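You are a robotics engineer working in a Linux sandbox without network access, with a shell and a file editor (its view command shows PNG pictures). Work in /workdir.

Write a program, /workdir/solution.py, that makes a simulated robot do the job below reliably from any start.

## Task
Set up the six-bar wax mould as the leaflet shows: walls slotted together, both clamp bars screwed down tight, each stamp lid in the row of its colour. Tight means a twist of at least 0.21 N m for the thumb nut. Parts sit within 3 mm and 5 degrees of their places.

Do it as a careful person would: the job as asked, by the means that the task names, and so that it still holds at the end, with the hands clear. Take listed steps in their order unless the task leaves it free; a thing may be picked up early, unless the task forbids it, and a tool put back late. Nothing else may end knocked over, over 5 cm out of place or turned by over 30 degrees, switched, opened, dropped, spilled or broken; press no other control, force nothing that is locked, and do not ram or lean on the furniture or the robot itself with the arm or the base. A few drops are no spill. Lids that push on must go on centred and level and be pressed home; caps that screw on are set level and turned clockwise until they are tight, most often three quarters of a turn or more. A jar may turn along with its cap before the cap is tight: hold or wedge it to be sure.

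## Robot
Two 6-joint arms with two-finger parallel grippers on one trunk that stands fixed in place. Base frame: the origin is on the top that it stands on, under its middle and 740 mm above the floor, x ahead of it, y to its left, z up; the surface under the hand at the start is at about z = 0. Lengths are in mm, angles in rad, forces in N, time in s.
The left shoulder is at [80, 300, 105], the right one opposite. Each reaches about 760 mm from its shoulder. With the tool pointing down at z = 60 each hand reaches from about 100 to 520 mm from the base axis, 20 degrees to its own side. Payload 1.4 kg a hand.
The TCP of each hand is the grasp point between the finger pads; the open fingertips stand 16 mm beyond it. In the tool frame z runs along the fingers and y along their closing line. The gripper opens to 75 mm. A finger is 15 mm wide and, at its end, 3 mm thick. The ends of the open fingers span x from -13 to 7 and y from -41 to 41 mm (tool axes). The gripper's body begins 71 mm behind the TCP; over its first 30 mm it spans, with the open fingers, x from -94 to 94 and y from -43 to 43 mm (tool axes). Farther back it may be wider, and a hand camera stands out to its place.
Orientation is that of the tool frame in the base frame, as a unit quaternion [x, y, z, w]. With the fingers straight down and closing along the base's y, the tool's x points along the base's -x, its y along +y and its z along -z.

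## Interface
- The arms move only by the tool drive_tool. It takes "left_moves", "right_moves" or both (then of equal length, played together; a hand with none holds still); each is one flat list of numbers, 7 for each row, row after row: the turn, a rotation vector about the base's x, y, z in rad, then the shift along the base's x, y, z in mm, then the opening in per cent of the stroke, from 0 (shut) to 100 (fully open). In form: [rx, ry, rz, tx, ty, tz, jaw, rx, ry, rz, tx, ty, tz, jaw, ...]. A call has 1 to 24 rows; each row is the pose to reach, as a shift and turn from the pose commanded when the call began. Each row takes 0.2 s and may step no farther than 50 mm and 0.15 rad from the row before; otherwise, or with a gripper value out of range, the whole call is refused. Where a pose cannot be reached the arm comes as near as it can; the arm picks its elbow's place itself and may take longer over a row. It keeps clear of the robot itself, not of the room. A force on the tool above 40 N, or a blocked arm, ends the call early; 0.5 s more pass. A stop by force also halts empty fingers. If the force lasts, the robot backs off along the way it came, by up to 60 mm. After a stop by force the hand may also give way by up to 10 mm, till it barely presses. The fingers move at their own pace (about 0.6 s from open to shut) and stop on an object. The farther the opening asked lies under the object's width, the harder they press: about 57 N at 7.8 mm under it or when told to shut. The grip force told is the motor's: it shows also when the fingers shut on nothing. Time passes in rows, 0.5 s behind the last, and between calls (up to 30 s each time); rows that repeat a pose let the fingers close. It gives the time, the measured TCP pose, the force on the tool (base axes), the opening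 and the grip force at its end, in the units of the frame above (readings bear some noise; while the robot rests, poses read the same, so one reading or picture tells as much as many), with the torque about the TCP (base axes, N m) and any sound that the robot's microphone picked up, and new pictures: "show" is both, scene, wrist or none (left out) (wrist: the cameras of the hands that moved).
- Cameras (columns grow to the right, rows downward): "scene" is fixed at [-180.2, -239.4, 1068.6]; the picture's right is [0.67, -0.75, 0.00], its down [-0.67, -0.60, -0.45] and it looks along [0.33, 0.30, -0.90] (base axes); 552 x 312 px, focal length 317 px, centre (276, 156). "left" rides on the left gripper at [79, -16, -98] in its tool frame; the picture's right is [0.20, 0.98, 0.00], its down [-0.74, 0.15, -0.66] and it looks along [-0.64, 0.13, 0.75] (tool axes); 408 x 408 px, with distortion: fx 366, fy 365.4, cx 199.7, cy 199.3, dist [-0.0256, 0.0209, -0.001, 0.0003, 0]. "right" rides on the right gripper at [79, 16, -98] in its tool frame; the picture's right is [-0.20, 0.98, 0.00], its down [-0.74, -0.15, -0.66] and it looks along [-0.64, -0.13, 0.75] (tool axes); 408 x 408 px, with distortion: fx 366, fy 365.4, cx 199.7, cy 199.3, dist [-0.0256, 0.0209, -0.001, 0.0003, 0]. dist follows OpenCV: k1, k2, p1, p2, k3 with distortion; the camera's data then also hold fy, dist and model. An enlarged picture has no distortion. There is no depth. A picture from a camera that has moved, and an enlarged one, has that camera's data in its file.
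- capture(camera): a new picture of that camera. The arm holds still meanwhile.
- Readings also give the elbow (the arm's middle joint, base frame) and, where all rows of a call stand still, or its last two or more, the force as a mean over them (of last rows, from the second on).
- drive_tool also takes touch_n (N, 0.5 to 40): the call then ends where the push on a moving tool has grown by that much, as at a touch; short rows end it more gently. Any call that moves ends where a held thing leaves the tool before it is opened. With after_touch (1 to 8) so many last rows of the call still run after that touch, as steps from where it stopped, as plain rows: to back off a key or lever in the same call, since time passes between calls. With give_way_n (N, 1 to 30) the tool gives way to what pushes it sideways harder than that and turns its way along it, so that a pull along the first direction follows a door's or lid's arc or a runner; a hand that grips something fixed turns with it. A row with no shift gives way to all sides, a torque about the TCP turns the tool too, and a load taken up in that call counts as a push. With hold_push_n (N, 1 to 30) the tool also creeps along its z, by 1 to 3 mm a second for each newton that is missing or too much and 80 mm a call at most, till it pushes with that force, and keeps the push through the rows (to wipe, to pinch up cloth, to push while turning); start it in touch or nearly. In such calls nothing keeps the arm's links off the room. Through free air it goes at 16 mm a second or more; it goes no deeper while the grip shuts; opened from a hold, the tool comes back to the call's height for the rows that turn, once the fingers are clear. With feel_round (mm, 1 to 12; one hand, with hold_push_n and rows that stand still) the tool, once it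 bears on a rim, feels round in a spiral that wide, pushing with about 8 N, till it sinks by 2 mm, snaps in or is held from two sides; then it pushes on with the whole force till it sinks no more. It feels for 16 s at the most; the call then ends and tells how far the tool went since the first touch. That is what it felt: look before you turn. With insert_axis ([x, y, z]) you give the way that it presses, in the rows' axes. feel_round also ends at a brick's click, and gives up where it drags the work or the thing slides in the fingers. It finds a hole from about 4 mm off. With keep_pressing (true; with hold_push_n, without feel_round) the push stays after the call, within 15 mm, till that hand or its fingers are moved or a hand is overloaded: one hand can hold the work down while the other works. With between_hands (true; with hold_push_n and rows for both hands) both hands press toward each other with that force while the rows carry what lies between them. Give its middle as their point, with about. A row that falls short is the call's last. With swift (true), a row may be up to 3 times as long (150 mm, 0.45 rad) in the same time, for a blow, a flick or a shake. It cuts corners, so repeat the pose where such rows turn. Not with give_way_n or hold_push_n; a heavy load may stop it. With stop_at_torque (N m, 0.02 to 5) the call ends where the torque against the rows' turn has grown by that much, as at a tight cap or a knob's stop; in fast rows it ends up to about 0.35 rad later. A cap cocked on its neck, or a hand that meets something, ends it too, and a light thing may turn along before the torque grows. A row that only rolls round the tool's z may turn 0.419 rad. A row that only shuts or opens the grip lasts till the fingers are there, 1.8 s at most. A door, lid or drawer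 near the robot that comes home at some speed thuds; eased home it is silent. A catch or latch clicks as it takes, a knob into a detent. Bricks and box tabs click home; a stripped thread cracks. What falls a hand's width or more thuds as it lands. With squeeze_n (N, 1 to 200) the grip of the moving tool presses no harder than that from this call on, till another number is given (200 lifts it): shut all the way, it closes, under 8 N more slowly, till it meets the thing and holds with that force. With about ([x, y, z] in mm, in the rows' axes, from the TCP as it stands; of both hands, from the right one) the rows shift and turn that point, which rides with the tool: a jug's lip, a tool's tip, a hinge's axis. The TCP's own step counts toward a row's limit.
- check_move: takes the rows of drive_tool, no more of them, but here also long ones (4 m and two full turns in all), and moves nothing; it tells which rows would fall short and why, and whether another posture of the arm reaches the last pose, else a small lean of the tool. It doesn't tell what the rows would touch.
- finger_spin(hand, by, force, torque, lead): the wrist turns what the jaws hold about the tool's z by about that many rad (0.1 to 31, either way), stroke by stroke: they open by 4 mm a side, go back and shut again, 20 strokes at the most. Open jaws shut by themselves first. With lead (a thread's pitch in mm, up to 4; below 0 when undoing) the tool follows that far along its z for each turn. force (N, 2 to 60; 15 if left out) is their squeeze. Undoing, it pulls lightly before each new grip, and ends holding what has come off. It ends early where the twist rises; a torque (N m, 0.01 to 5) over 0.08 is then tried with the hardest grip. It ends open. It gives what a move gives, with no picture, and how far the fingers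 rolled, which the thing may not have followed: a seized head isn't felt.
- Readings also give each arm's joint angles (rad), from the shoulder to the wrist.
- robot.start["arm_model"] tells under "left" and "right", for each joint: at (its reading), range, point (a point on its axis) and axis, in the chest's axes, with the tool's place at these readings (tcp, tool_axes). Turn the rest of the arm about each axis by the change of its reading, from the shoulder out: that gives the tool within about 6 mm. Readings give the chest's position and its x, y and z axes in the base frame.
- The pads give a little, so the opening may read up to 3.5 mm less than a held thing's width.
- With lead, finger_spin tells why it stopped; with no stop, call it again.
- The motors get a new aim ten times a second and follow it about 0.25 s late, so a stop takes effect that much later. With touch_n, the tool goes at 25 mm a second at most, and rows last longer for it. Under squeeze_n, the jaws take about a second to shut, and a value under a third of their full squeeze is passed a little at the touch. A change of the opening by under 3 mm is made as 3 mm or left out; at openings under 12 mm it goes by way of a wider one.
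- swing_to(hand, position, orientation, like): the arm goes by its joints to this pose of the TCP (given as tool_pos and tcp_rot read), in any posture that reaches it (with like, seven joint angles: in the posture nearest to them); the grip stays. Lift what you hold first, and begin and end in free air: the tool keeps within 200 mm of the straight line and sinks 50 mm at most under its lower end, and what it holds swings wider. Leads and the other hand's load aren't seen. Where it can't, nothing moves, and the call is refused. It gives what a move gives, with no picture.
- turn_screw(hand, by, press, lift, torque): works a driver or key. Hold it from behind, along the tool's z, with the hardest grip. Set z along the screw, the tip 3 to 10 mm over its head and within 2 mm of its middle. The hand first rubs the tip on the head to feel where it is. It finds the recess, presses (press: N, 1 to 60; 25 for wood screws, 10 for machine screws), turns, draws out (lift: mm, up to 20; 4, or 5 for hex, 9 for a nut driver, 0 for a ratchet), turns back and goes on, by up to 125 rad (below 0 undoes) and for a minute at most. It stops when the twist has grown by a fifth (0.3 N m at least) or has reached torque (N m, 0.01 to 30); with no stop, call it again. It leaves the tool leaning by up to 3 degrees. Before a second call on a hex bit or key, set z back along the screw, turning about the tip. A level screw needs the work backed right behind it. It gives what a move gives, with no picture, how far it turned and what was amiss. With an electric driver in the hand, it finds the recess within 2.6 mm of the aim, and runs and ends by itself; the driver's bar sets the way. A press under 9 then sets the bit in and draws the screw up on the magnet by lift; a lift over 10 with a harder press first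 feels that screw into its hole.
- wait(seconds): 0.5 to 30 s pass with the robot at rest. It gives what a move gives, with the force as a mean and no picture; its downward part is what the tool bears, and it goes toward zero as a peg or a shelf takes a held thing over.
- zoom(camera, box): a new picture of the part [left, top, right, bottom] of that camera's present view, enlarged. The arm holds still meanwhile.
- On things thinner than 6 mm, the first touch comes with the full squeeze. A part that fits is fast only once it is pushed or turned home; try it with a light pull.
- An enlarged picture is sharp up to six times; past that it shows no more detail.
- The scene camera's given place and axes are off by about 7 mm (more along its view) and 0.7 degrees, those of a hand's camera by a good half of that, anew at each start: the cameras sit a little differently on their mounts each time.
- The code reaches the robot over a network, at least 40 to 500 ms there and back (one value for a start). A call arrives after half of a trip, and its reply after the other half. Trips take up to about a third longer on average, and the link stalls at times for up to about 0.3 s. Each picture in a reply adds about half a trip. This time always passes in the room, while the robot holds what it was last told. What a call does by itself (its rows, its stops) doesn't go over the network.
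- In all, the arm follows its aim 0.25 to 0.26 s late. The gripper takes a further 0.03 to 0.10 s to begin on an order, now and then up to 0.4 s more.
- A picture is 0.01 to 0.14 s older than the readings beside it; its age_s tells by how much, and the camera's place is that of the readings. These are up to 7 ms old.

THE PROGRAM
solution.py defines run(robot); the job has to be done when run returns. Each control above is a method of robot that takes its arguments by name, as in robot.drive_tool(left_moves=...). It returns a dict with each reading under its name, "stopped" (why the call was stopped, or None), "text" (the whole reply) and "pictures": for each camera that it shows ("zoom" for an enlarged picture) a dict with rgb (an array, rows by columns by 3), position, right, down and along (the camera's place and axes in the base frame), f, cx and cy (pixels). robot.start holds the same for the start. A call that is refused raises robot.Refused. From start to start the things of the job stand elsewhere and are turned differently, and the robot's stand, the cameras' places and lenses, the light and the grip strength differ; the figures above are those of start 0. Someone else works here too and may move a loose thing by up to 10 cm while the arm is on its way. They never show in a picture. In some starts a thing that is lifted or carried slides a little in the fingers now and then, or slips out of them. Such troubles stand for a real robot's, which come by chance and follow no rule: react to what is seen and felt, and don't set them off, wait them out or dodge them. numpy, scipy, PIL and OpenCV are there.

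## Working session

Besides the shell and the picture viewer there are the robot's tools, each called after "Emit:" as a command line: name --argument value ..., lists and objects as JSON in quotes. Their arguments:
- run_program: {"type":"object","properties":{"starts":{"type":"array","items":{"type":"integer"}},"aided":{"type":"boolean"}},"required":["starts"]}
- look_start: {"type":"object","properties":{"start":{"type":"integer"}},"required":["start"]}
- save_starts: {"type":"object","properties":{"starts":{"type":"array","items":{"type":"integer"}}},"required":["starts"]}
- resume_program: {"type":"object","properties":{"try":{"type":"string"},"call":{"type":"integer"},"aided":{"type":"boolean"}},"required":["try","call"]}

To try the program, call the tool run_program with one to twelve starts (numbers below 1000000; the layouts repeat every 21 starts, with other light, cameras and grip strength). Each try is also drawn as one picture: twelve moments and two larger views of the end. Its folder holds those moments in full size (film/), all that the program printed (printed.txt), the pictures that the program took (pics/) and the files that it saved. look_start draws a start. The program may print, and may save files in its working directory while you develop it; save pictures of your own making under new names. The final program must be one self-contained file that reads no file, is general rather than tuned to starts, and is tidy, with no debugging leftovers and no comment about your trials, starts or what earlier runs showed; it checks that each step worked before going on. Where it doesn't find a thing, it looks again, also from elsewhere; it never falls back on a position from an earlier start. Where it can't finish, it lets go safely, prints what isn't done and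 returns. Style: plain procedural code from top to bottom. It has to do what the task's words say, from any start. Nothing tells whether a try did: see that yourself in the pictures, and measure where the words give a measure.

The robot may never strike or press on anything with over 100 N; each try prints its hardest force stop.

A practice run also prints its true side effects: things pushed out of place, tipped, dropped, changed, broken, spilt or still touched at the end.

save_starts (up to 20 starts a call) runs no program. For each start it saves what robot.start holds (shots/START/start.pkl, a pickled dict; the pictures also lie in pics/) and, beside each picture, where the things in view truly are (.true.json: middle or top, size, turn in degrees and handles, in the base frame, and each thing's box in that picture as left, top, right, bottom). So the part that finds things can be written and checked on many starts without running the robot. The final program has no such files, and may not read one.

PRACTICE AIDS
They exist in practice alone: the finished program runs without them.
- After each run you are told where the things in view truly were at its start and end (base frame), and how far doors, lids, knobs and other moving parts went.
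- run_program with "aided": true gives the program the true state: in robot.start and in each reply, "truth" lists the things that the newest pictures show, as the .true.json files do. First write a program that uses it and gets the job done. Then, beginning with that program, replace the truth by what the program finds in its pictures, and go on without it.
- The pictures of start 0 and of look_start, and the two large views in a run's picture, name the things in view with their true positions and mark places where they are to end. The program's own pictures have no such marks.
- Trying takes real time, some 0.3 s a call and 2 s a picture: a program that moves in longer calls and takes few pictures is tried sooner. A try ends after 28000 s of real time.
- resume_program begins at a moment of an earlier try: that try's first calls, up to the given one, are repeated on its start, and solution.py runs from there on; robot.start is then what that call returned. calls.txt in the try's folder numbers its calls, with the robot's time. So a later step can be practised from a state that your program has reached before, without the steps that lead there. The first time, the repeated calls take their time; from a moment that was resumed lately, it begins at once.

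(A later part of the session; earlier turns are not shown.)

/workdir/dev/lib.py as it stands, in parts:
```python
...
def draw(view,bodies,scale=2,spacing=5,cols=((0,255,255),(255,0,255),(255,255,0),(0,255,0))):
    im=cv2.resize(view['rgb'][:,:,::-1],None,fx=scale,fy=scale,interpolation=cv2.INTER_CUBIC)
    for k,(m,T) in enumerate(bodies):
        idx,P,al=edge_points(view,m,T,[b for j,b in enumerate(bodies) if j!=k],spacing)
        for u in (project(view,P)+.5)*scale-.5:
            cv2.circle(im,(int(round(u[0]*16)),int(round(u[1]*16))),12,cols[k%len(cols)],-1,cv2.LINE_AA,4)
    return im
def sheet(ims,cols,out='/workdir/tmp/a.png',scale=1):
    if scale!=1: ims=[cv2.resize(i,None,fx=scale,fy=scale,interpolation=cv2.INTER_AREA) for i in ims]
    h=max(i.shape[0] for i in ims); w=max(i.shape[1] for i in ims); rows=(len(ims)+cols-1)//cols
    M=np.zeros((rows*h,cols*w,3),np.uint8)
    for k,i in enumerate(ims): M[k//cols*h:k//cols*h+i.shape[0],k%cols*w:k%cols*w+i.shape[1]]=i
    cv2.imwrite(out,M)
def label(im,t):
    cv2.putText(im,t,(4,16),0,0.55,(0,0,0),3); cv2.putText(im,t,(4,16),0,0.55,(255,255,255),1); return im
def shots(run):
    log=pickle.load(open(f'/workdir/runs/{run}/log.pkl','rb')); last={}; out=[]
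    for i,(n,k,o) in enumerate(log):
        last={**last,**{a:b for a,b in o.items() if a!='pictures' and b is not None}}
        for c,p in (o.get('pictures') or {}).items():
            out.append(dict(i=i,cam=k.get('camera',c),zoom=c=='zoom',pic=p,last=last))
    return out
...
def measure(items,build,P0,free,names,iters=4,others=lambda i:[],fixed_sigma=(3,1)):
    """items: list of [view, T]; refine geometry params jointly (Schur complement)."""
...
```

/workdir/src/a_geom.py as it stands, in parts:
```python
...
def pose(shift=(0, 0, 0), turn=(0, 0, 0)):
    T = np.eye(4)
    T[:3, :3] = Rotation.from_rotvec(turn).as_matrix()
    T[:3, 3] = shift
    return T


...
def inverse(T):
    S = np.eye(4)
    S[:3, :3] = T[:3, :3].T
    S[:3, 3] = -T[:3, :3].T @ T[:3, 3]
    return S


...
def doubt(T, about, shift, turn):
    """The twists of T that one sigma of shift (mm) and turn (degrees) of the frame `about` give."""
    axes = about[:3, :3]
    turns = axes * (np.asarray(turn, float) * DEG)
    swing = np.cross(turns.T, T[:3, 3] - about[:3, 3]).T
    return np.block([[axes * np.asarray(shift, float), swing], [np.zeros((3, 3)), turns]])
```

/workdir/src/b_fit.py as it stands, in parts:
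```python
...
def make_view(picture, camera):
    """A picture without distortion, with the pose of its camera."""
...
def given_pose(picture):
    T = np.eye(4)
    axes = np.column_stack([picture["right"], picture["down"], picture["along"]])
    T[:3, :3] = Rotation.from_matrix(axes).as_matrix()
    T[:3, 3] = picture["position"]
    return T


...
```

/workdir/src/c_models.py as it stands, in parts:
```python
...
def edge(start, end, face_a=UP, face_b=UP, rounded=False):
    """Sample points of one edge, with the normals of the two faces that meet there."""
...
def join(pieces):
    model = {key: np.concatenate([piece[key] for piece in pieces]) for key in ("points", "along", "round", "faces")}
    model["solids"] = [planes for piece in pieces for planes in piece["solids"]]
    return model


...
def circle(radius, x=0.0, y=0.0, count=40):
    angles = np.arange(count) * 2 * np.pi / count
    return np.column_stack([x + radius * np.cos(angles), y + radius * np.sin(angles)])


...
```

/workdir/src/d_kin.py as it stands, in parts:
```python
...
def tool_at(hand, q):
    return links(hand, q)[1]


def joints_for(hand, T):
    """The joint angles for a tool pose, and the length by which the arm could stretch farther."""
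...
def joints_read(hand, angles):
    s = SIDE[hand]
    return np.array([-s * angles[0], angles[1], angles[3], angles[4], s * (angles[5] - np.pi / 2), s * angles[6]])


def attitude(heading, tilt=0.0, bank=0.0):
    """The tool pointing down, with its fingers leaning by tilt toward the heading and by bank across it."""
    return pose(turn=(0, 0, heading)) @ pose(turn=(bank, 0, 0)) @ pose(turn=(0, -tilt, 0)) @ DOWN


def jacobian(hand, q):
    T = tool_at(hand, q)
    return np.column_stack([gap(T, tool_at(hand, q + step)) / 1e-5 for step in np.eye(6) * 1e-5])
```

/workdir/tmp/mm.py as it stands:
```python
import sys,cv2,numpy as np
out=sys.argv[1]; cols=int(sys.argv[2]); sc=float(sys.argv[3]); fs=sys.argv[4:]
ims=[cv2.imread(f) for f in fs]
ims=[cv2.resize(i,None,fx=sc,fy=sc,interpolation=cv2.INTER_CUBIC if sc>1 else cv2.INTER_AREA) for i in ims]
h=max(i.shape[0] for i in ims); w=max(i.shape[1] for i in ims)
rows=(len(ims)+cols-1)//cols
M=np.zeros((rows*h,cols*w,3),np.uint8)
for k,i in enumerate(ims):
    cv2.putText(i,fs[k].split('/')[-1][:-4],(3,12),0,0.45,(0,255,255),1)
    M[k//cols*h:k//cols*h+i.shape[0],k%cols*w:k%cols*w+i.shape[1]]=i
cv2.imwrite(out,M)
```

```bash
cd /workdir; python3 -c "import matplotlib" 2>&1; cat > tmp/t11.py <<'E'
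import sys; sys.path.insert(0,'dev')
from lib import *
ims=[]
for r in ('011_start11','011_start7'):
    out=pickle.load(open(f'runs/{r}/steps.pkl','rb'))
    print(r,'settling rms',1000*np.std([o[7]-o[6] for o in out],0))
    for blk in range(5):
        O=out[blk*60:blk*60+60]
        d=np.array([o[2] for o in O])*1e3; got=np.array([o[7] for o in O])*1e3; e=np.array([o[8] for o in O])*1e3
        print(' ',O[0][0],O[0][1],'rms',np.sqrt(((got-d)**2).mean(0)),'half band',np.array([(e[got[:,j]>3,j].mean()-e[got[:,j]<-3,j].mean())/2 for j in range(6)]),'sd',np.array([(e[got[:,j]>3,j].std()+e[got[:,j]<-3,j].std())/2 for j in range(6)]))
        if blk in (0,1,3):
          for j in range(6):
            im=np.full((200,200,3),255,np.uint8); cv2.line(im,(100,0),(100,200),(200,200,200)); cv2.line(im,(0,100),(200,100),(200,200,200))
            for a,b in zip(got[:,j],e[:,j]-e[:,j].mean()): cv2.circle(im,(int(100+4*a+np.random.randn()*.7),int(100-4*b)),2,(200,0,0),-1)
            cv2.rectangle(im,(0,0),(199,199),(0,0,0)); ims.append(im)
sheet(ims,6)
E
python3 tmp/t11.py
```

```text
Traceback (most recent call last):
  File "<string>", line 1, in <module>
    import matplotlib
ModuleNotFoundError: No module named 'matplotlib'
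011_start11 settling rms [0.97 0.96 0.95 0.81 0.76 0.83]
  left 400 rms [2.13 4.27 5.7  3.69 2.7  3.32] half band [ 5.31 11.86  3.96  3.41  6.64  6.01] sd [2.21 3.91 4.65 3.84 2.43 2.35]
  left 440 rms [1.81 4.36 9.21 5.88 3.43 2.67] half band [ 4.75 12.42  0.49  3.39  6.85  6.42] sd [1.64 3.74 6.9  6.39 1.92 2.57]
  left 200 rms [2.85 7.7  2.47 2.81 2.83 3.65] half band [4.32 5.74 7.26 4.47 6.14 6.15] sd [2.74 2.68 2.4  2.42 1.87 2.92]
  right 400 rms [2.47 3.95 9.66 6.24 2.42 3.82] half band [ 4.41 13.75  1.4   1.1   6.36  5.71] sd [ 2.3   4.72 14.44 15.93  2.21  3.84]
  right 300 rms [3.35 5.75 4.2  3.06 3.19 3.41] half band [3.74 8.07 7.66 4.82 5.99 5.99] sd [3.02 3.41 3.55 2.31 2.28 2.95]
011_start7 settling rms [1.06 0.92 1.13 0.82 1.   0.76]
  left 400 rms [2.64 4.04 4.17 3.36 2.45 2.5 ] half band [ 3.41 12.54  6.16  4.27  5.52  6.25] sd [1.7  2.86 3.89 3.52 2.18 1.95]
  left 440 rms [2.57 5.62 6.45 5.6  3.33 3.02] half band [ 4.12 14.22  5.24  3.72  5.14  5.46] sd [2.15 3.8  6.84 5.29 2.26 2.41]
  left 200 rms [4.15 7.56 3.2  2.19 2.09 3.36] half band [3.34 6.33 8.87 5.8  4.84 6.39] sd [3.2  2.59 2.15 2.57 1.75 2.97]
  right 400 rms [2.69 4.2  9.94 5.08 2.41 3.85] half band [ 3.97 14.13  2.61  4.52  5.48  6.43] sd [ 1.75  9.79 13.15  5.85  2.51  2.43]
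  right 300 rms [4.02 6.15 3.26 3.3  2.57 4.03] half band [2.91 7.45 8.38 4.87 5.41 5.51] sd [3.18 2.77 2.82 3.19 2.18 3.6 ]
```

View /workdir/tmp/a.png

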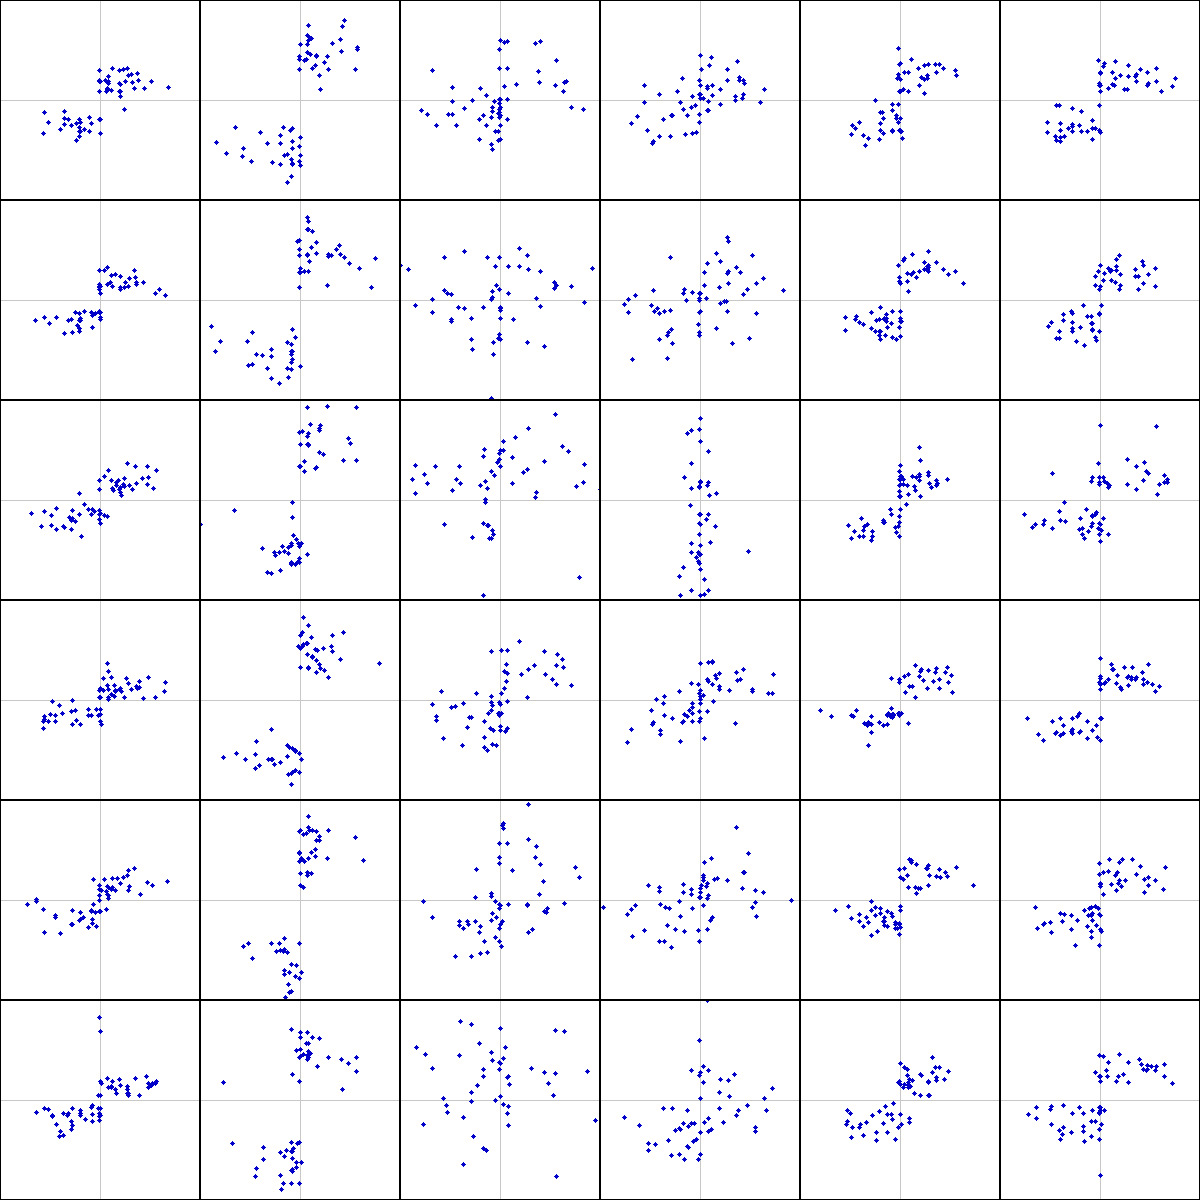

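```bash
cd /workdir; cat > tmp/t11.py <<'E'
import sys; sys.path.insert(0,'dev')
from lib import *
P=[('left',(400,200,110,0,0)),('left',(440,0,110,-80,25)),('left',(200,200,110,-90,0)),('right',(400,-100,110,30,0)),('right',(300,-300,110,-60,20))]
for r in ('011_start11','011_start7'):
    out=pickle.load(open(f'runs/{r}/steps.pkl','rb'))
    for blk in range(5):
        O=out[blk*60:blk*60+60]; h,(x,y,z,hd,t)=P[blk]
        q,m=joints_for(h,pose((x,y,z))@attitude(hd*DEG,t*DEG)); J=jacobian(h,q)
        d=np.array([o[2] for o in O]); got=np.array([o[7] for o in O]); s=np.array([o[7]-o[6] for o in O])
        E=(got-d)@J.T; E[:,3:]/=DEG
        print(h,q,'%.0f'%m,'err',E.std(0),'settle',(s@J.T)[:,:3].std(0))
out=pickle.load(open(f'runs/011_start7/steps.pkl','rb'))
for o in out[:40]: print(*[' '.join('%4.0f'%v for v in 1000*o[k])+' |' for k in (2,5,7,8)], np.round(1000*(o[7]-o[6])).astype(int))
E
python3 tmp/t11.py; tail -5 runs/011_start7/calls.txt | cut -c1-600
```

```text
left [-0.25  0.49  1.27  1.38  0.    0.25] 67 err [1.02 0.97 1.57 0.18 0.33 0.21] settle [0.28 0.38 0.23]
left [-0.62  0.7   0.94  1.18 -0.3  -0.72] 32 err [1.49 1.31 2.78 0.34 0.42 0.18] settle [0.31 0.28 0.81]
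left [-0.8  -0.27  2.12  1.3   0.   -0.77] 211 err [0.69 0.75 1.31 0.41 0.38 0.2 ] settle [0.24 0.23 0.2 ]
right [ 0.53  0.7   0.94  1.5   0.   -0.01] 31 err [1.79 1.26 2.24 0.33 0.5  0.24] settle [0.42 0.33 0.43]
right [ 0.06 -0.2   2.04  1.13 -0.31 -1.08] 196 err [0.93 0.88 1.63 0.18 0.4  0.22] settle [0.23 0.29 0.14]
left [-0.25  0.49  1.27  1.38  0.    0.25] 67 err [0.99 0.9  1.23 0.16 0.29 0.19] settle [0.39 0.51 0.45]
left [-0.62  0.7   0.94  1.18 -0.3  -0.72] 32 err [1.1  1.14 2.76 0.28 0.37 0.21] settle [0.4  0.43 0.5 ]
left [-0.8  -0.27  2.12  1.3   0.   -0.77] 211 err [0.81 0.93 1.39 0.42 0.36 0.24] settle [0.23 0.26 0.23]
right [ 0.53  0.7   0.94  1.5   0.   -0.01] 31 err [1.4  1.21 2.24 0.26 0.4  0.22] settle [0.37 0.38 0.44]
right [ 0.06 -0.2   2.04  1.13 -0.31 -1.08] 196 err [0.91 0.87 1.82 0.14 0.45 0.24] settle [0.17 0.3  0.18]
  -8    0   -3  -13    0    7 |   -8    0   -3  -13    0    7 |   -9    0   -4  -12    0    3 |   -4   12   -6   -6    5   11 | [ 0  0 -2  0  0  0]
  -0   -0   -6   -4   -4    0 |    0    0   -6   -4  -14    0 |   -1    5  -17   -4   -3    5 |   -3    7    5   -6   -6    6 | [-1  0 -1  0  0  1]
  -8   -3    0   11    9   -0 |   -8  -27    0   21   19    0 |   -7   -1    0    9    8    0 |   -3  -19    5    6    5    6 | [0 0 0 2 0 0]
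   8    8    0   -0    0   10 |   18   32    0    0    0   10 |   10    3   -2    3    4    7 |    4   10    7    3    1    8 | [0 0 0 0 0 0]
  -0   -1    9    0   12    5 |    0  -25   23    0   12    5 |    2   -2   16    0    5    4 |    2  -13   14    3    7    9 | [2 1 9 0 0 0]
  -0  -10    0   12   13  -10 |    0  -10    0   12   13  -24 |    2   -7    1   13   12   -9 |    0  -16   13    2    8   -6 | [ 0  0  0 -1  0  0]
   0   -3   -6    0    4   -0 |    0   -3  -20    0    4    0 |    0    0  -15    3    4   -3 |    0  -19    8   -1    8   -3 | [ 0  0  0  0 -1  0]
  -5   -8    4  -14   -4    4 |  -15   -8   18  -24  -14   18 |  -11  -10    5  -17   -2    7 |   -4  -17   21   -8   -4    9 | [-2  0  0  0  0  0]
  -9  -12  -10   -0   -0   -0 |   -9  -12  -24    0    0    0 |  -12  -11   -9   -2    0    0 |   -1  -18    5   -6   -4    9 | [-2  0 -2  0  0  0]
  11   -0   13   -0   -8   -2 |   21    0   27    0   -8  -16 |   16   -3   16   -2   -7   -6 |    4  -15   16   -4   -4   -1 | [0 0 4 0 0 0]
   0    6    0  -12    3  -11 |    0   30    0  -12   13  -11 |    3    2   -2   -5    2  -10 |    1   13   18  -11    6   -2 | [ 2  0  0 -2 -1  0]
   5    6   13    4    0  -11 |    5    6   13   14   -0  -11 |    4   10   14    9    3   -7 |    2    9   17   -6    3   -6 | [2 2 0 4 2 0]
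 -11    0   -4  -13   -0    5 |  -21    0  -18  -23    0   19 |  -13    2   -3  -18   -2    7 |   -6    7    3  -11    5    6 | [ 0  0 -1  0  0  0]
  -0   -0    7    3    0    8 |    0    0   21   13    0    8 |    0    0   14   -2    2    3 |   -6    7   10    3    3   12 | [ 0  0  0 -2  0  0]
   2  -14    0   11   -8    9 |   12  -38    0   11  -18    9 |    6  -16    1   13   -8   11 |    0  -14    9    1   -7   10 | [ 0 -5  0 -1  0  0]
   0    0   -3   -0    0    3 |    0    0  -17    0    0    3 |    0    0  -12    1   -2    0 |    0  -14    4    0   -5   13 | [ 0 -2  0 -2  2  0]
   3    6    2   -9    4    4 |    3   30   16  -19   14    4 |    1    4    2  -10    7    9 |    2   12   18   -8    3    9 | [0 0 0 0 0 2]
   0    1   -2   -0    0   -7 |    0    1  -16    0    0  -21 |    0    3    0   -4    1   -9 |    2   10    2   -4    2   -3 | [0 0 0 0 0 0]
   3    6   -5   12    6   -2 |    3    6   -5   22    6   -2 |    4    4   -2   11    2   -5 |    1   12   -1    7    6   -1 | [ 0  0  0  2  0 -1]
  11   -0  -13   -0  -10    3 |   11    0  -13    0  -20   17 |    9    7  -16    5   -8    8 |    3    5    2    2   -6    9 | [ 0  0  0  0  0 -2]
  -5    8   -8   -7    7    8 |  -15    8   -8  -17   17    8 |   -6    5   -8  -12    6    6 |   -6    8    2   -3    5   11 | [ 0  2 -1  2  0  2]
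  13   -9    9    2   -2   -4 |   23  -33   23   12  -12  -18 |   16  -11   12    0   -3   -2 |    2  -14   12    8   -4   -5 | [ 3 -2  0  0  0  0]
  -0    8   11   -4    5  -12 |    0   32   11  -14   15  -12 |    2    6    9    0    5  -11 |   -0   12   15   -6    6   -5 | [ 2  2  0  0  0 -2]
   8    7   -8    4  -11   -5 |    8    7  -22   14  -21   -5 |    5    8   -4    5   -7   -5 |    3   11   -3    3   -8   -5 | [ 2  0  0  0  1 -2]
 -12   -2  -12  -12  -13  -10 |  -22  -26  -12  -22  -13  -10 |  -14   -1  -16  -12  -17  -12 |   -5  -13    1   -7   -4   -3 | [-4  0 -4 -2  0  0]
  -7    3   14   10  -12    6 |   -7   27   28   20  -12   20 |  -10    3   14    9  -12    9 |   -2   10   15    4   -4    8 | [-3  0  1  0  0  0]
  -7    0   -0   14   -6   -0 |   -7    0    0   14   -6    0 |   -6    4    2   17   -4    1 |   -3    6   13    1   -6    7 | [0 0 0 0 0 0]
   4   -5    0    0   -0  -14 |   14  -29    0    0    0  -28 |    7   -6    2    0   -3  -15 |    4  -17   11    1   -3   -6 | [ 0 -2  0  0  0  0]
 -10   -7    6  -10    0    8 |  -20   -7    6  -20    0   22 |  -12   -8    2  -10    0    8 |   -4  -16   15   -9   -3    8 | [-2  0  0  0  0 -2]
   0   12    4    0    0   -3 |    0   36    4    0    0  -17 |    0    8    0    1    0   -7 |   -4   13   19  -10   -3   -2 | [ 0 -2  2  0  0  0]
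  -3    0   -3   11    0   -6 |   -3    0  -17   21    0   -6 |   -3    0   -2    2    0   -1 |   -4   13    4    9   -3   -6 | [0 0 0 0 0 0]
  -0   -0   -0   10  -10   11 |    0    0    0   10  -10   25 |    0    6   -2   18  -11    8 |   -4    7    6    1   -3   11 | [0 0 0 0 2 0]
 -13   -6    0   -1    5   -0 |  -13  -30    0  -11   15    0 |  -11   -2    0   -4    5    4 |   -6  -22    6   -6    7    7 | [-2  0  0  0 -2  2]
  13  -12   -3   -0   10    6 |   23  -12   -3    0   10    6 |   12  -19    0   -3    9    3 |    5  -15    3   -3    8   10 | [0 0 0 0 0 1]
   6    5    0    5   10   -8 |    6   29    0   15   10  -22 |   11    1    0    3   11   -7 |    0   13    3    9    7   -5 | [0 0 0 0 0 0]
   7    0   -0    0  -10   -0 |    7    0    0    0  -20    0 |    5    4    0    4   -7   -1 |    2    9    3    5   -6   -4 | [ 2  0  0  0  0 -1]
 -13    0   -0   10    0   -8 |  -23    0    0   10    0   -8 |  -14    2   -2   10   -2   -7 |   -7    7    5    5   -4   -5 | [ 0  0 -2  0  0  0]
   9   -6   -4   -3   -2    2 |   19  -30   -4  -13   -2   16 |    7   -7    2   -9   -2    5 |    5  -16   -1    0   -4    6 | [0 0 0 0 2 0]
   7   12   -6   -0    0    4 |    7   36   -6    0    0    4 |    9    1   -2    0   -2    2 |    3   20   -5    0   -2    8 | [0 0 0 0 0 0]
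  -0  -11   12  -13   -5  -14 |    0  -35   26  -13   -5  -28 |    0   -1    7   -7   -3  -18 |    3  -14   14   -5   -4   -2 | [0 0 0 0 2 0]
603 636.8 s drive_tool
604 638.0 s wait
605 638.8 s drive_tool
606 640.0 s wait
607 645.0 s drive_tool
```

```bash
cd /workdir; python3 tmp/mm.py tmp/a.png 4 0.9 $(for s in 1 2 3 4; do echo shots/$s/pics/000_left.png; done; for s in 5 6 8 9; do echo shots/$s/pics/000_right.png; done); cat > tmp/t12.py <<'E'
import sys; sys.path.insert(0,'dev')
from lib import *
S=shots('010_start11')
ims=[label(s['pic']['rgb'][:,:,::-1].copy(),'%d %s %.0f'%(s['i'],s['pic']['rgb'].shape,s['pic']['f'])) for s in S[:14] if s['zoom']]
sheet(ims[:6],3,'tmp/b.png',0.8)
E
python3 tmp/t12.py
```

```text
(no output)
```

View /workdir/tmp/a.png

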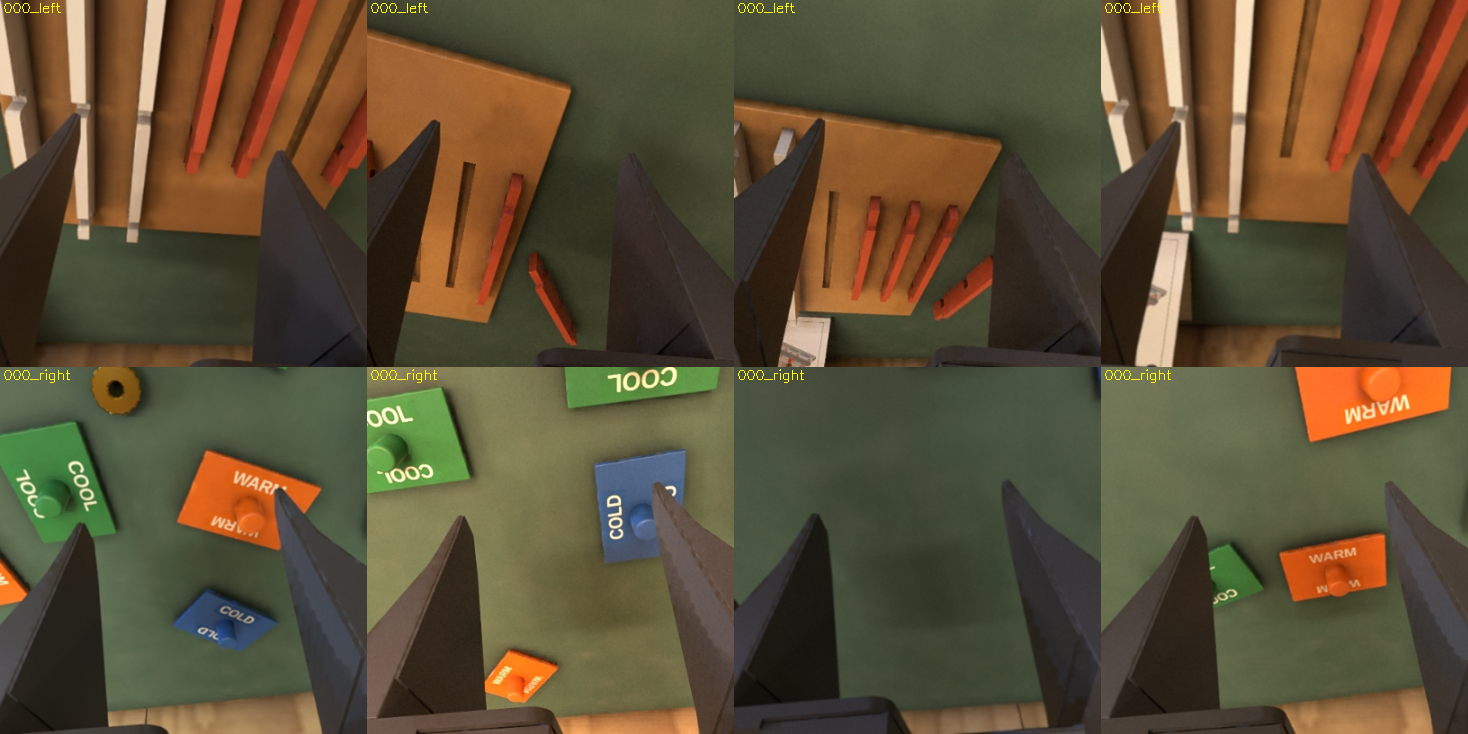

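View /workdir/tmp/b.png

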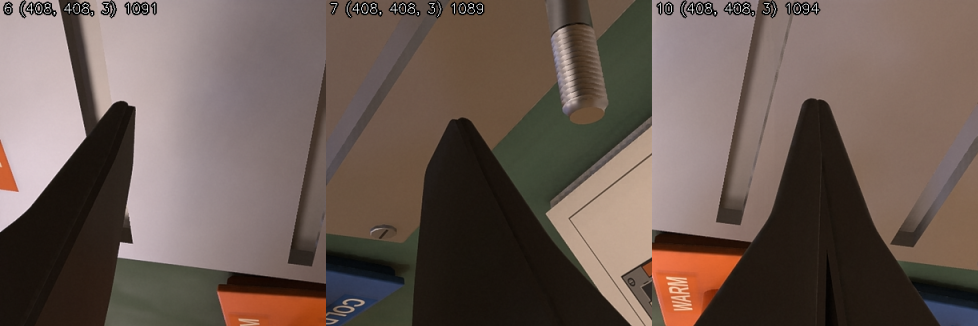

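```bash
cd /workdir; cat > tmp/t13.py <<'E'
import sys; sys.path.insert(0,'dev')
from lib import *
D=[pickle.load(open(f'shots/{s}/start.pkl','rb')) for s in range(40)]
NOM={}
for h in HANDS:
    Cs=[inverse(tool_at(h,joints_read(h,d[h+'_joint angles'])))@given_pose(d['pictures'][h]) for d in D]
    C=pose(np.mean([c[:3,3] for c in Cs],0),Rotation.from_matrix([c[:3,:3] for c in Cs]).mean().as_rotvec()); NOM[h]=C
    print(h,C[:3,3],np.round(Rotation.from_matrix(C[:3,:3]).as_rotvec(),4).tolist())
pickle.dump(NOM,open('tmp/nom.pkl','wb'))
v=make_view(D[9]['pictures']['right'],NOM['right'])
im=v['rgb'].astype(float); m=(im[...,1]-im[...,2]<4)&(im[...,1]<110)
def hit(u,axis,val):
    r=v['T'][:3,:3]@np.r_[(np.array(u)-v['centre'])/v['f'],1]; e=v['T'][:3,3]; return e+r*(val-e[axis])/r[axis]
for row in list(range(126,200,8))+list(range(200,380,20)):
    d=np.diff(np.r_[0,m[row],0].astype(int)); a=np.flatnonzero(d==1); b=np.flatnonzero(d==-1); s=[(x-.5,y-.5) for x,y in zip(a,b) if y-x>2]
    t=''
    for x,y in s:
        if x<200: t+=' L in %s out %s'%(hit((y,row),1,-37.5),hit((x,row),0,3))
        else: t+=' R in %s out %s'%(hit((x,row),1,37.5),hit((y,row),0,3))
    print(row,t)
E
python3 tmp/t13.py
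```

```text
left [ 78.54 -16.45 -97.54] [-0.5998, -0.4877, 1.3034]
right [ 78.71  16.04 -96.89] [-0.5146, -0.6318, 1.6902]
126 
134  R in [19.19 37.5  -7.02] out [ 3.   44.31 17.09]
142  R in [16.52 37.5  -7.06] out [ 3.   43.74 11.96]
150  R in [13.76 37.5  -7.09] out [ 3.   44.13  6.84]
158  R in [11.75 37.5  -8.32] out [ 3.   44.19  2.12]
166  R in [ 9.73 37.5  -9.56] out [ 3.   44.54 -2.42]
174  R in [  8.58  37.5  -11.95] out [ 3.   45.14 -6.78]
182  R in [  7.45  37.5  -14.29] out [  3.    44.9  -10.69]
190  R in [  5.45  37.5  -15.53] out [  3.    44.94 -14.46]
198  R in [  6.14  37.5  -19.83] out [  3.    45.49 -18.16]
200  R in [  6.3   37.5  -20.86] out [  3.    45.24 -18.97]
220  R in [  5.4   37.5  -27.85] out [  3.    46.02 -27.22]
240  R in [  2.94  37.5  -32.74] out [  3.    38.9  -33.06] R in [ 10.44  37.5  -39.49] out [  3.    46.26 -34.43]
260  R in [  1.43  37.5  -38.1 ] out [  3.    38.41 -39.52] R in [  7.5  37.5 -43. ] out [  3.    46.91 -40.95]
280  R in [ -0.82  37.5  -42.52] out [  3.    47.08 -46.73]
300  R in [ -0.53  37.5  -48.35] out [  3.    46.08 -51.8 ]
320  L in [ 14.35 -37.5  -53.05] out [  3.   -47.85 -45.21] R in [  5.91  37.5  -57.2 ] out [  3.    44.24 -56.32]
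340  L in [ 17.71 -37.5  -59.5 ] out [  3.   -51.29 -50.39] R in [  5.26  37.5  -61.12] out [  3.    39.81 -60.2 ] R in [ 10.89  37.5  -64.04] out [  3.    42.   -60.44]
360  R in [  6.4   37.5  -65.59] out [  3.    39.21 -64.19] R in [ 12.12  37.5  -68.23] out [  3.    40.96 -64.36]
```

```bash
cd /workdir; cat > tmp/t13.py <<'E'
import sys; sys.path.insert(0,'dev')
from lib import *
NOM=pickle.load(open('tmp/nom.pkl','rb'))
d=pickle.load(open(f'shots/9/start.pkl','rb'))
v=make_view(d['pictures']['right'],NOM['right'])
im=cv2.resize((255*(v['rgb'][100:,:,::-1]/255.)**.6).astype(np.uint8),None,fx=3,fy=3,interpolation=cv2.INTER_CUBIC)
cv2.imwrite('tmp/a.png',im)
E
python3 tmp/t13.py
```

```text
(no output)
```

View /workdir/tmp/a.png

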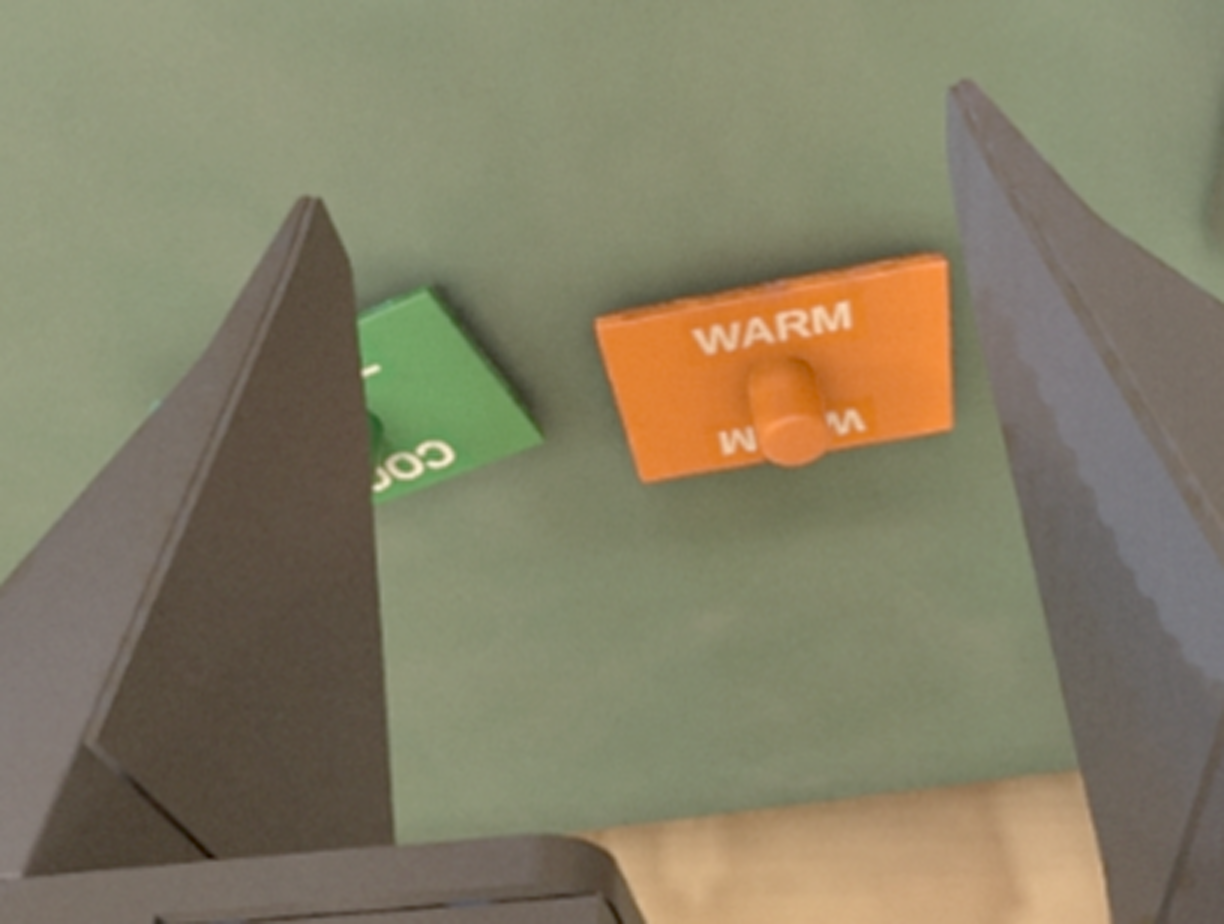

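```bash
cd /workdir; cat > tmp/t13.py <<'E'
import sys; sys.path.insert(0,'dev')
from lib import *
NOM=pickle.load(open('tmp/nom.pkl','rb'))
D=[pickle.load(open(f'shots/{s}/start.pkl','rb')) for s in range(40)]
v=make_view(D[9]['pictures']['right'],NOM['right'])
def hit(u,axis,val):
    u=(np.array(u)+.5)/3-.5+[0,100]
    r=v['T'][:3,:3]@np.r_[(np.array(u)-v['centre'])/v['f'],1]; e=v['T'][:3,3]; return e+r*(val-e[axis])/r[axis]
for u in [(318,200),(352,268),(394,840),(100,745)]: print(hit(u,1,-37.5))
for u in [(950,90),(947,150),(1078,770),(1222,555)]: print(hit(u,1,37.5))
for u in [(300,200),(205,355),(0,583),(970,82),(1095,215),(1222,303)]: print(hit(u,0,0),hit(u,0,5))
E
python3 tmp/t13.py
```

```text
[  2.65 -37.5   20.86]
[ -9.88 -37.5   21.65]
[-54.01 -37.5  -37.98]
[  7.49 -37.5  -56.13]
[20.48 37.5  -6.81]
[12.93 37.5  -5.67]
[-19.83  37.5  -52.54]
[ 27.06  37.5  -63.57]
[  0.   -42.14  25.74] [  5.   -38.45  17.95]
[  0.   -47.61  -3.72] [  5.   -43.56  -9.63]
[  0.   -60.79 -33.39] [  5.   -55.9  -37.42]
[ 0.   47.77 25.9 ] [ 5.   45.76 18.1 ]
[ 0.   53.28 -3.69] [ 5.   50.91 -9.61]
[  0.    59.67 -19.25] [  5.    56.9  -24.18]
```

```bash
cd /workdir; cat > tmp/t13.py <<'E'
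import sys; sys.path.insert(0,'dev')
from lib import *
NOM=pickle.load(open('tmp/nom.pkl','rb'))
D=[pickle.load(open(f'shots/{s}/start.pkl','rb')) for s in range(40)]
C=NOM['right'].copy(); C[1,3]-=2.8
v=make_view(D[9]['pictures']['right'],C)
def hit(u,axis,val):
    u=(np.array(u)+.5)/3-.5+[0,100]
    r=v['T'][:3,:3]@np.r_[(np.array(u)-v['centre'])/v['f'],1]; e=v['T'][:3,3]; return e+r*(val-e[axis])/r[axis]
for u in [(318,200),(352,268),(394,840),(100,745)]: print(hit(u,1,-37.5))
for u in [(950,90),(947,150),(1078,770),(1222,555)]: print(hit(u,1,37.5))
for u in [(300,200),(205,355),(0,583),(970,82),(1095,215),(1222,303)]: print(hit(u,0,4),hit(u,0,8))
names='tipx tipz kinkx kinkz farx ox0 oy0 ox1 oy1 oz1 ox2 oy2'.split()
def build(P):
    tx,tz,kx,kz,fx,ox0,oy0,ox1,oy1,oz1,ox2,oy2=P; pcs=[]
    for s in (1,-1):
        pts=[(fx,37.5,-38),(kx,37.5,kz),(tx,37.5,tz),(ox0,oy0,tz),(ox1,oy1,oz1),(ox2,oy2,-30)]
        pts=np.array(pts)*[1,s,1]
        pcs+=[edge(a,b,-UP,-UP) for a,b in zip(pts,pts[1:])]
    return join(pcs)
P=np.array([6,16,-6,16,-48,6,40.3,8,44,-12,12,54.])
items=[[[make_view(d['pictures'][h],NOM[h])],np.eye(4)] for d in D for h in HANDS]
def refit(P):
    M=build(P); R=[]
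    for it in items:
        I=np.eye(4); r=fit(it[0],M,I,doubt(I,it[0][0]['T'],[4,4,4],[.3,.3,.3])); it[1]=r['T']; R.append(np.r_[gap(I,r['T'])*[1,1,1,57,57,57],r['met']])
    R=np.array(R); print(R.mean(0),R.std(0),np.sort(R[:,6])[:8]); return R
refit(P)
for k in range(2):
    P=measure(items,build,P,[0,2,3,4,6,7,8,9,10,11],names,iters=3,fixed_sigma=(3,.3))
    R=refit(P)
pickle.dump((P,R),open('tmp/fing.pkl','wb'))
sheet([draw(it[0][0],[(build(P),it[1])],1)[90:] for it in items[:12]],4)
E
python3 tmp/t13.py
```

```text
[  6.63 -37.5   14.7 ]
[ -5.24 -37.5   15.45]
[-47.07 -37.5  -41.06]
[ 11.22 -37.5  -58.26]
[12.89 37.5   4.93]
[ 4.35 37.5   6.22]
[-32.68  37.5  -46.76]
[ 20.33  37.5  -59.23]
[  4.   -41.99  19.51] [  8.   -39.03  13.28]
[  4.   -47.17  -8.45] [  8.   -43.94 -13.19]
[  4.   -59.68 -36.62] [  8.   -55.78 -39.84]
[ 4.   43.36 19.66] [ 8.   41.75 13.42]
[ 4.   48.59 -8.42] [  8.    46.69 -13.16]
[  4.    54.65 -23.19] [  8.    52.44 -27.14]
[ 0.64  0.01 -2.01 -0.03 -0.41  0.02  0.7 ] [3.47 2.64 3.89 0.33 0.2  0.34 0.04] [0.54 0.58 0.61 0.62 0.62 0.63 0.64 0.64]Traceback (most recent call last):
  File "/workdir/tmp/t13.py", line 30, in <module>
    P=measure(items,build,P,[0,2,3,4,6,7,8,9,10,11],names,iters=3,fixed_sigma=(3,.3))
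  File "/workdir/dev/lib.py", line 43, in measure
    if len(N['points'])!=len(M['points']): Q[k]-=2e-4; N=build(Q); dM.append((M['points']-N['points'])/1e-4)
                                                                              ~~~~~~~~~~~^~~~~~~~~~~~
ValueError: operands could not be broadcast together with shapes (372,3) (374,3) 
```

View /workdir/tmp/a.png

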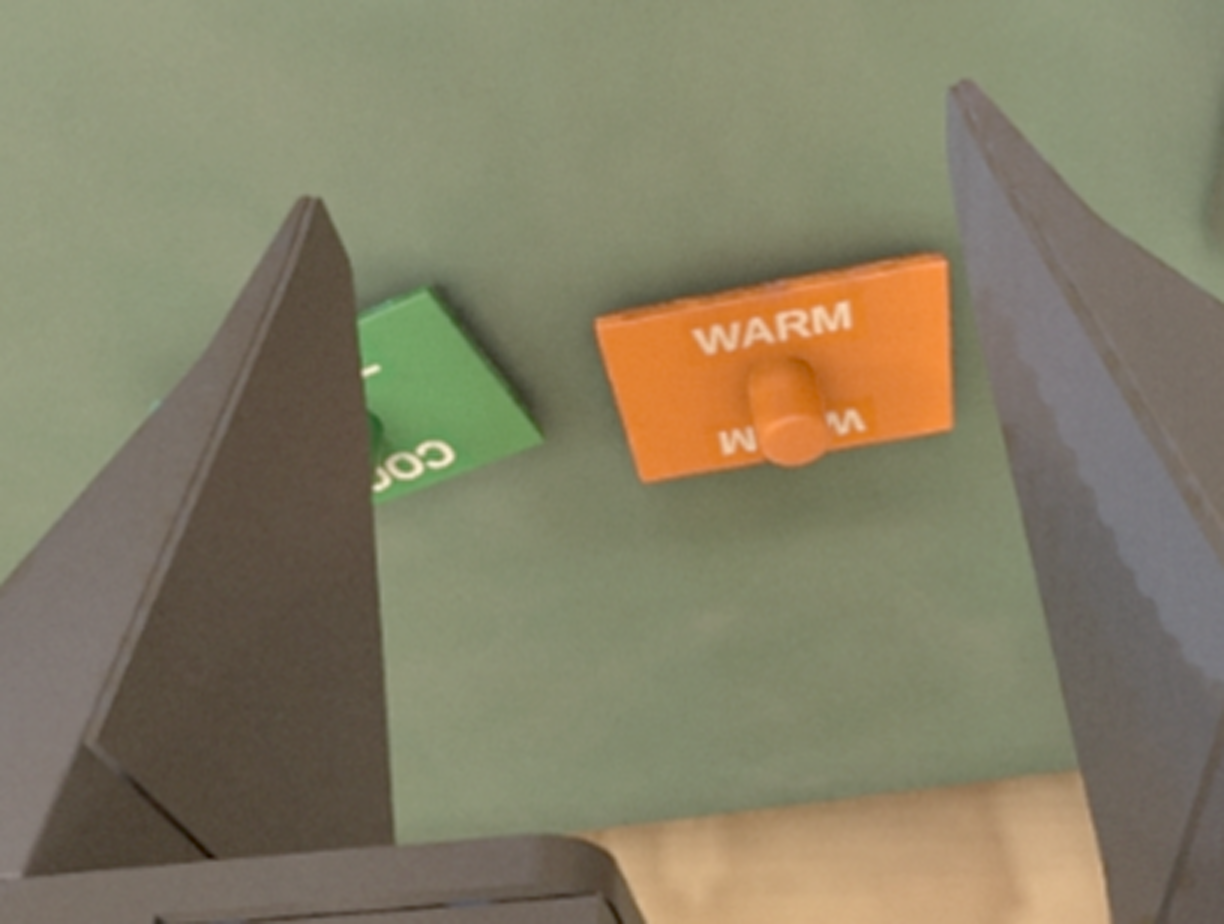

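```bash
cd /workdir; cat > tmp/t13.py <<'E'
import sys; sys.path.insert(0,'dev')
from lib import *
NOM=pickle.load(open('tmp/nom.pkl','rb'))
D=[pickle.load(open(f'shots/{s}/start.pkl','rb')) for s in range(40)]
names='tipx tipz kinkx kinkz farx ox0 oy0 ox1 oy1 oz1 ox2 oy2 iy0 iy1'.split()
def fe(a,b,n):
    t=(np.arange(n)[:,None]+.5)/n; P=a+(b-a)*(.05+.9*t)
    return {"points":P,"along":np.tile((b-a)/n,(n,1)),"round":np.zeros(n,bool),"faces":np.tile(-UP,(n,2,1)),"solids":[]}
def build(P):
    tx,tz,kx,kz,fx,ox0,oy0,ox1,oy1,oz1,ox2,oy2,iy0,iy1=P; pcs=[]
    for s in (1,-1):
        pts=[(fx,iy1,-38),(kx,iy0,kz),(tx,iy0,tz),(ox0,oy0,tz),(ox1,oy1,oz1),(ox2,oy2,-30)]
        pts=np.array(pts)*[1,s,1]
        pcs+=[fe(a,b,n) for a,b,n in zip(pts,pts[1:],(90,16,4,40,30))]
    return join(pcs)
P=np.array([7,14,-5,14,-45,6,40.3,6,46.5,-11,8,53.,37.5,37.5])
items=[[[make_view(d['pictures'][h],NOM[h])],np.eye(4)] for d in D for h in HANDS]
def refit(P):
    M=build(P); R=[]
    for it in items:
        I=np.eye(4); r=fit(it[0],M,I,doubt(I,it[0][0]['T'],[4,4,4],[.3,.3,.3])); it[1]=r['T']; R.append(np.r_[gap(I,r['T'])*[1,1,1,57,57,57],r['met']])
    R=np.array(R); print(R[::2].mean(0),R[1::2].mean(0),R.std(0),np.sort(R[:,6])[:8]); return R
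R=refit(P)
for k in range(3):
    P=measure(items,build,P,[0,1,2,3,4,6,7,8,9,10,11,13],names,iters=3,fixed_sigma=(3,.3))
    R=refit(P); m=R.mean(0); P[[0,2,4,5,7,10]]+=m[0]; P[[1,3,9]]+=m[2]; R=refit(P)
print(P)
pickle.dump((P,R),open('tmp/fing.pkl','wb'))
sheet([draw(it[0][0],[(build(P),it[1])],1)[90:] for it in items[:12]],4)
E
python3 tmp/t13.py
```

```text
[-1.16 -0.52 -0.91  0.13  0.13  0.04  0.79] [-0.76  0.52  1.04 -0.3   0.2   0.09  0.82] [3.54 2.7  3.92 0.38 0.21 0.19 0.04] [0.66 0.69 0.73 0.74 0.74 0.76 0.76 0.77]
0.801 tipx=7.32 tipz=17.09 kinkx=-5.58 kinkz=16.31 farx=-33.39 oy0=40.79 ox1=14.43 oy1=42.43 oz1=-15.69 ox2=18.20 oy2=45.85 iy1=36.82
0.646 tipx=8.94 tipz=19.47 kinkx=-3.36 kinkz=15.53 farx=-18.08 oy0=42.09 ox1=26.07 oy1=40.12 oz1=-18.72 ox2=32.66 oy2=40.89 iy1=35.83
0.507 tipx=9.09 tipz=18.50 kinkx=-4.48 kinkz=15.21 farx=-21.32 oy0=42.68 ox1=24.29 oy1=39.80 oz1=-19.33 ox2=29.73 oy2=41.55 iy1=35.86
[-5.93 -0.9  -1.76  0.09  0.01  0.    0.57] [-8.44  0.78 -1.61  0.14  0.04 -0.16  0.56] [3.77 2.52 4.26 0.28 0.1  0.16 0.04] [0.43 0.47 0.49 0.5  0.5  0.5  0.51 0.51]
[-1.47 -1.2  -0.9  -0.13  0.05  0.12  0.57] [-2.26  0.85 -0.74  0.29  0.09 -0.21  0.55] [3.88 2.67 3.87 0.32 0.1  0.2  0.04] [0.49 0.49 0.5  0.51 0.51 0.51 0.51 0.52]
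0.558 tipx=1.09 tipz=18.38 kinkx=-10.72 kinkz=13.02 farx=-35.94 oy0=41.91 ox1=14.81 oy1=38.61 oz1=-23.58 ox2=17.87 oy2=35.85 iy1=34.97
0.637 tipx=1.00 tipz=20.41 kinkx=-10.22 kinkz=14.34 farx=-39.10 oy0=42.43 ox1=17.00 oy1=35.47 oz1=-29.65 ox2=17.17 oy2=35.48 iy1=34.50
0.666 tipx=-0.09 tipz=22.10 kinkx=-13.10 kinkz=19.54 farx=-54.80 oy0=42.48 ox1=9.36 oy1=29.57 oz1=-43.13 ox2=4.40 oy2=25.99 iy1=31.56
[ 2.78  2.58  2.25  0.06 -0.06 -0.19  0.44] [ 5.36 -1.1  -2.3  -0.62 -0.24  0.16  0.37] [4.18 4.41 5.78 0.56 0.19 0.41 0.07] [0.26 0.26 0.26 0.27 0.27 0.3  0.3  0.31]
[ 1.9   2.34  0.82  0.14 -0.12 -0.34  0.45] [ 2.25 -1.09 -1.4  -0.55 -0.28  0.18  0.37] [3.59 3.82 5.88 0.58 0.21 0.49 0.08] [0.23 0.25 0.27 0.28 0.28 0.28 0.29 0.31]
0.414 tipx=4.10 tipz=21.83 kinkx=-9.48 kinkz=20.32 farx=-42.47 oy0=42.26 ox1=11.59 oy1=31.03 oz1=-40.52 ox2=7.74 oy2=27.76 iy1=31.45
0.475 tipx=4.12 tipz=21.80 kinkx=-10.62 kinkz=20.80 farx=-38.71 oy0=42.24 ox1=11.60 oy1=31.20 oz1=-40.22 ox2=7.98 oy2=27.85 iy1=31.21
0.515 tipx=4.15 tipz=21.99 kinkx=-10.57 kinkz=20.68 farx=-34.88 oy0=42.26 ox1=13.91 oy1=31.26 oz1=-39.90 ox2=10.03 oy2=27.99 iy1=31.26
[-0.36  2.19 -0.63  0.   -0.11 -0.13  0.59] [ 1.56 -0.98 -2.38 -0.05 -0.16  0.24  0.54] [4.62 3.44 4.97 0.31 0.18 0.35 0.07] [0.41 0.44 0.44 0.45 0.48 0.49 0.49 0.49]
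[-1.1   2.26  0.88  0.08 -0.1  -0.22  0.59] [ 1.15 -0.87 -1.45 -0.12 -0.24  0.36  0.53] [4.38 3.51 4.97 0.34 0.18 0.41 0.07] [0.41 0.44 0.45 0.45 0.46 0.47 0.47 0.48]
[  4.75  20.49  -9.97  19.18 -34.28   3.48  42.26  14.51  31.26 -41.4   10.63  27.99  37.5   31.26]
```

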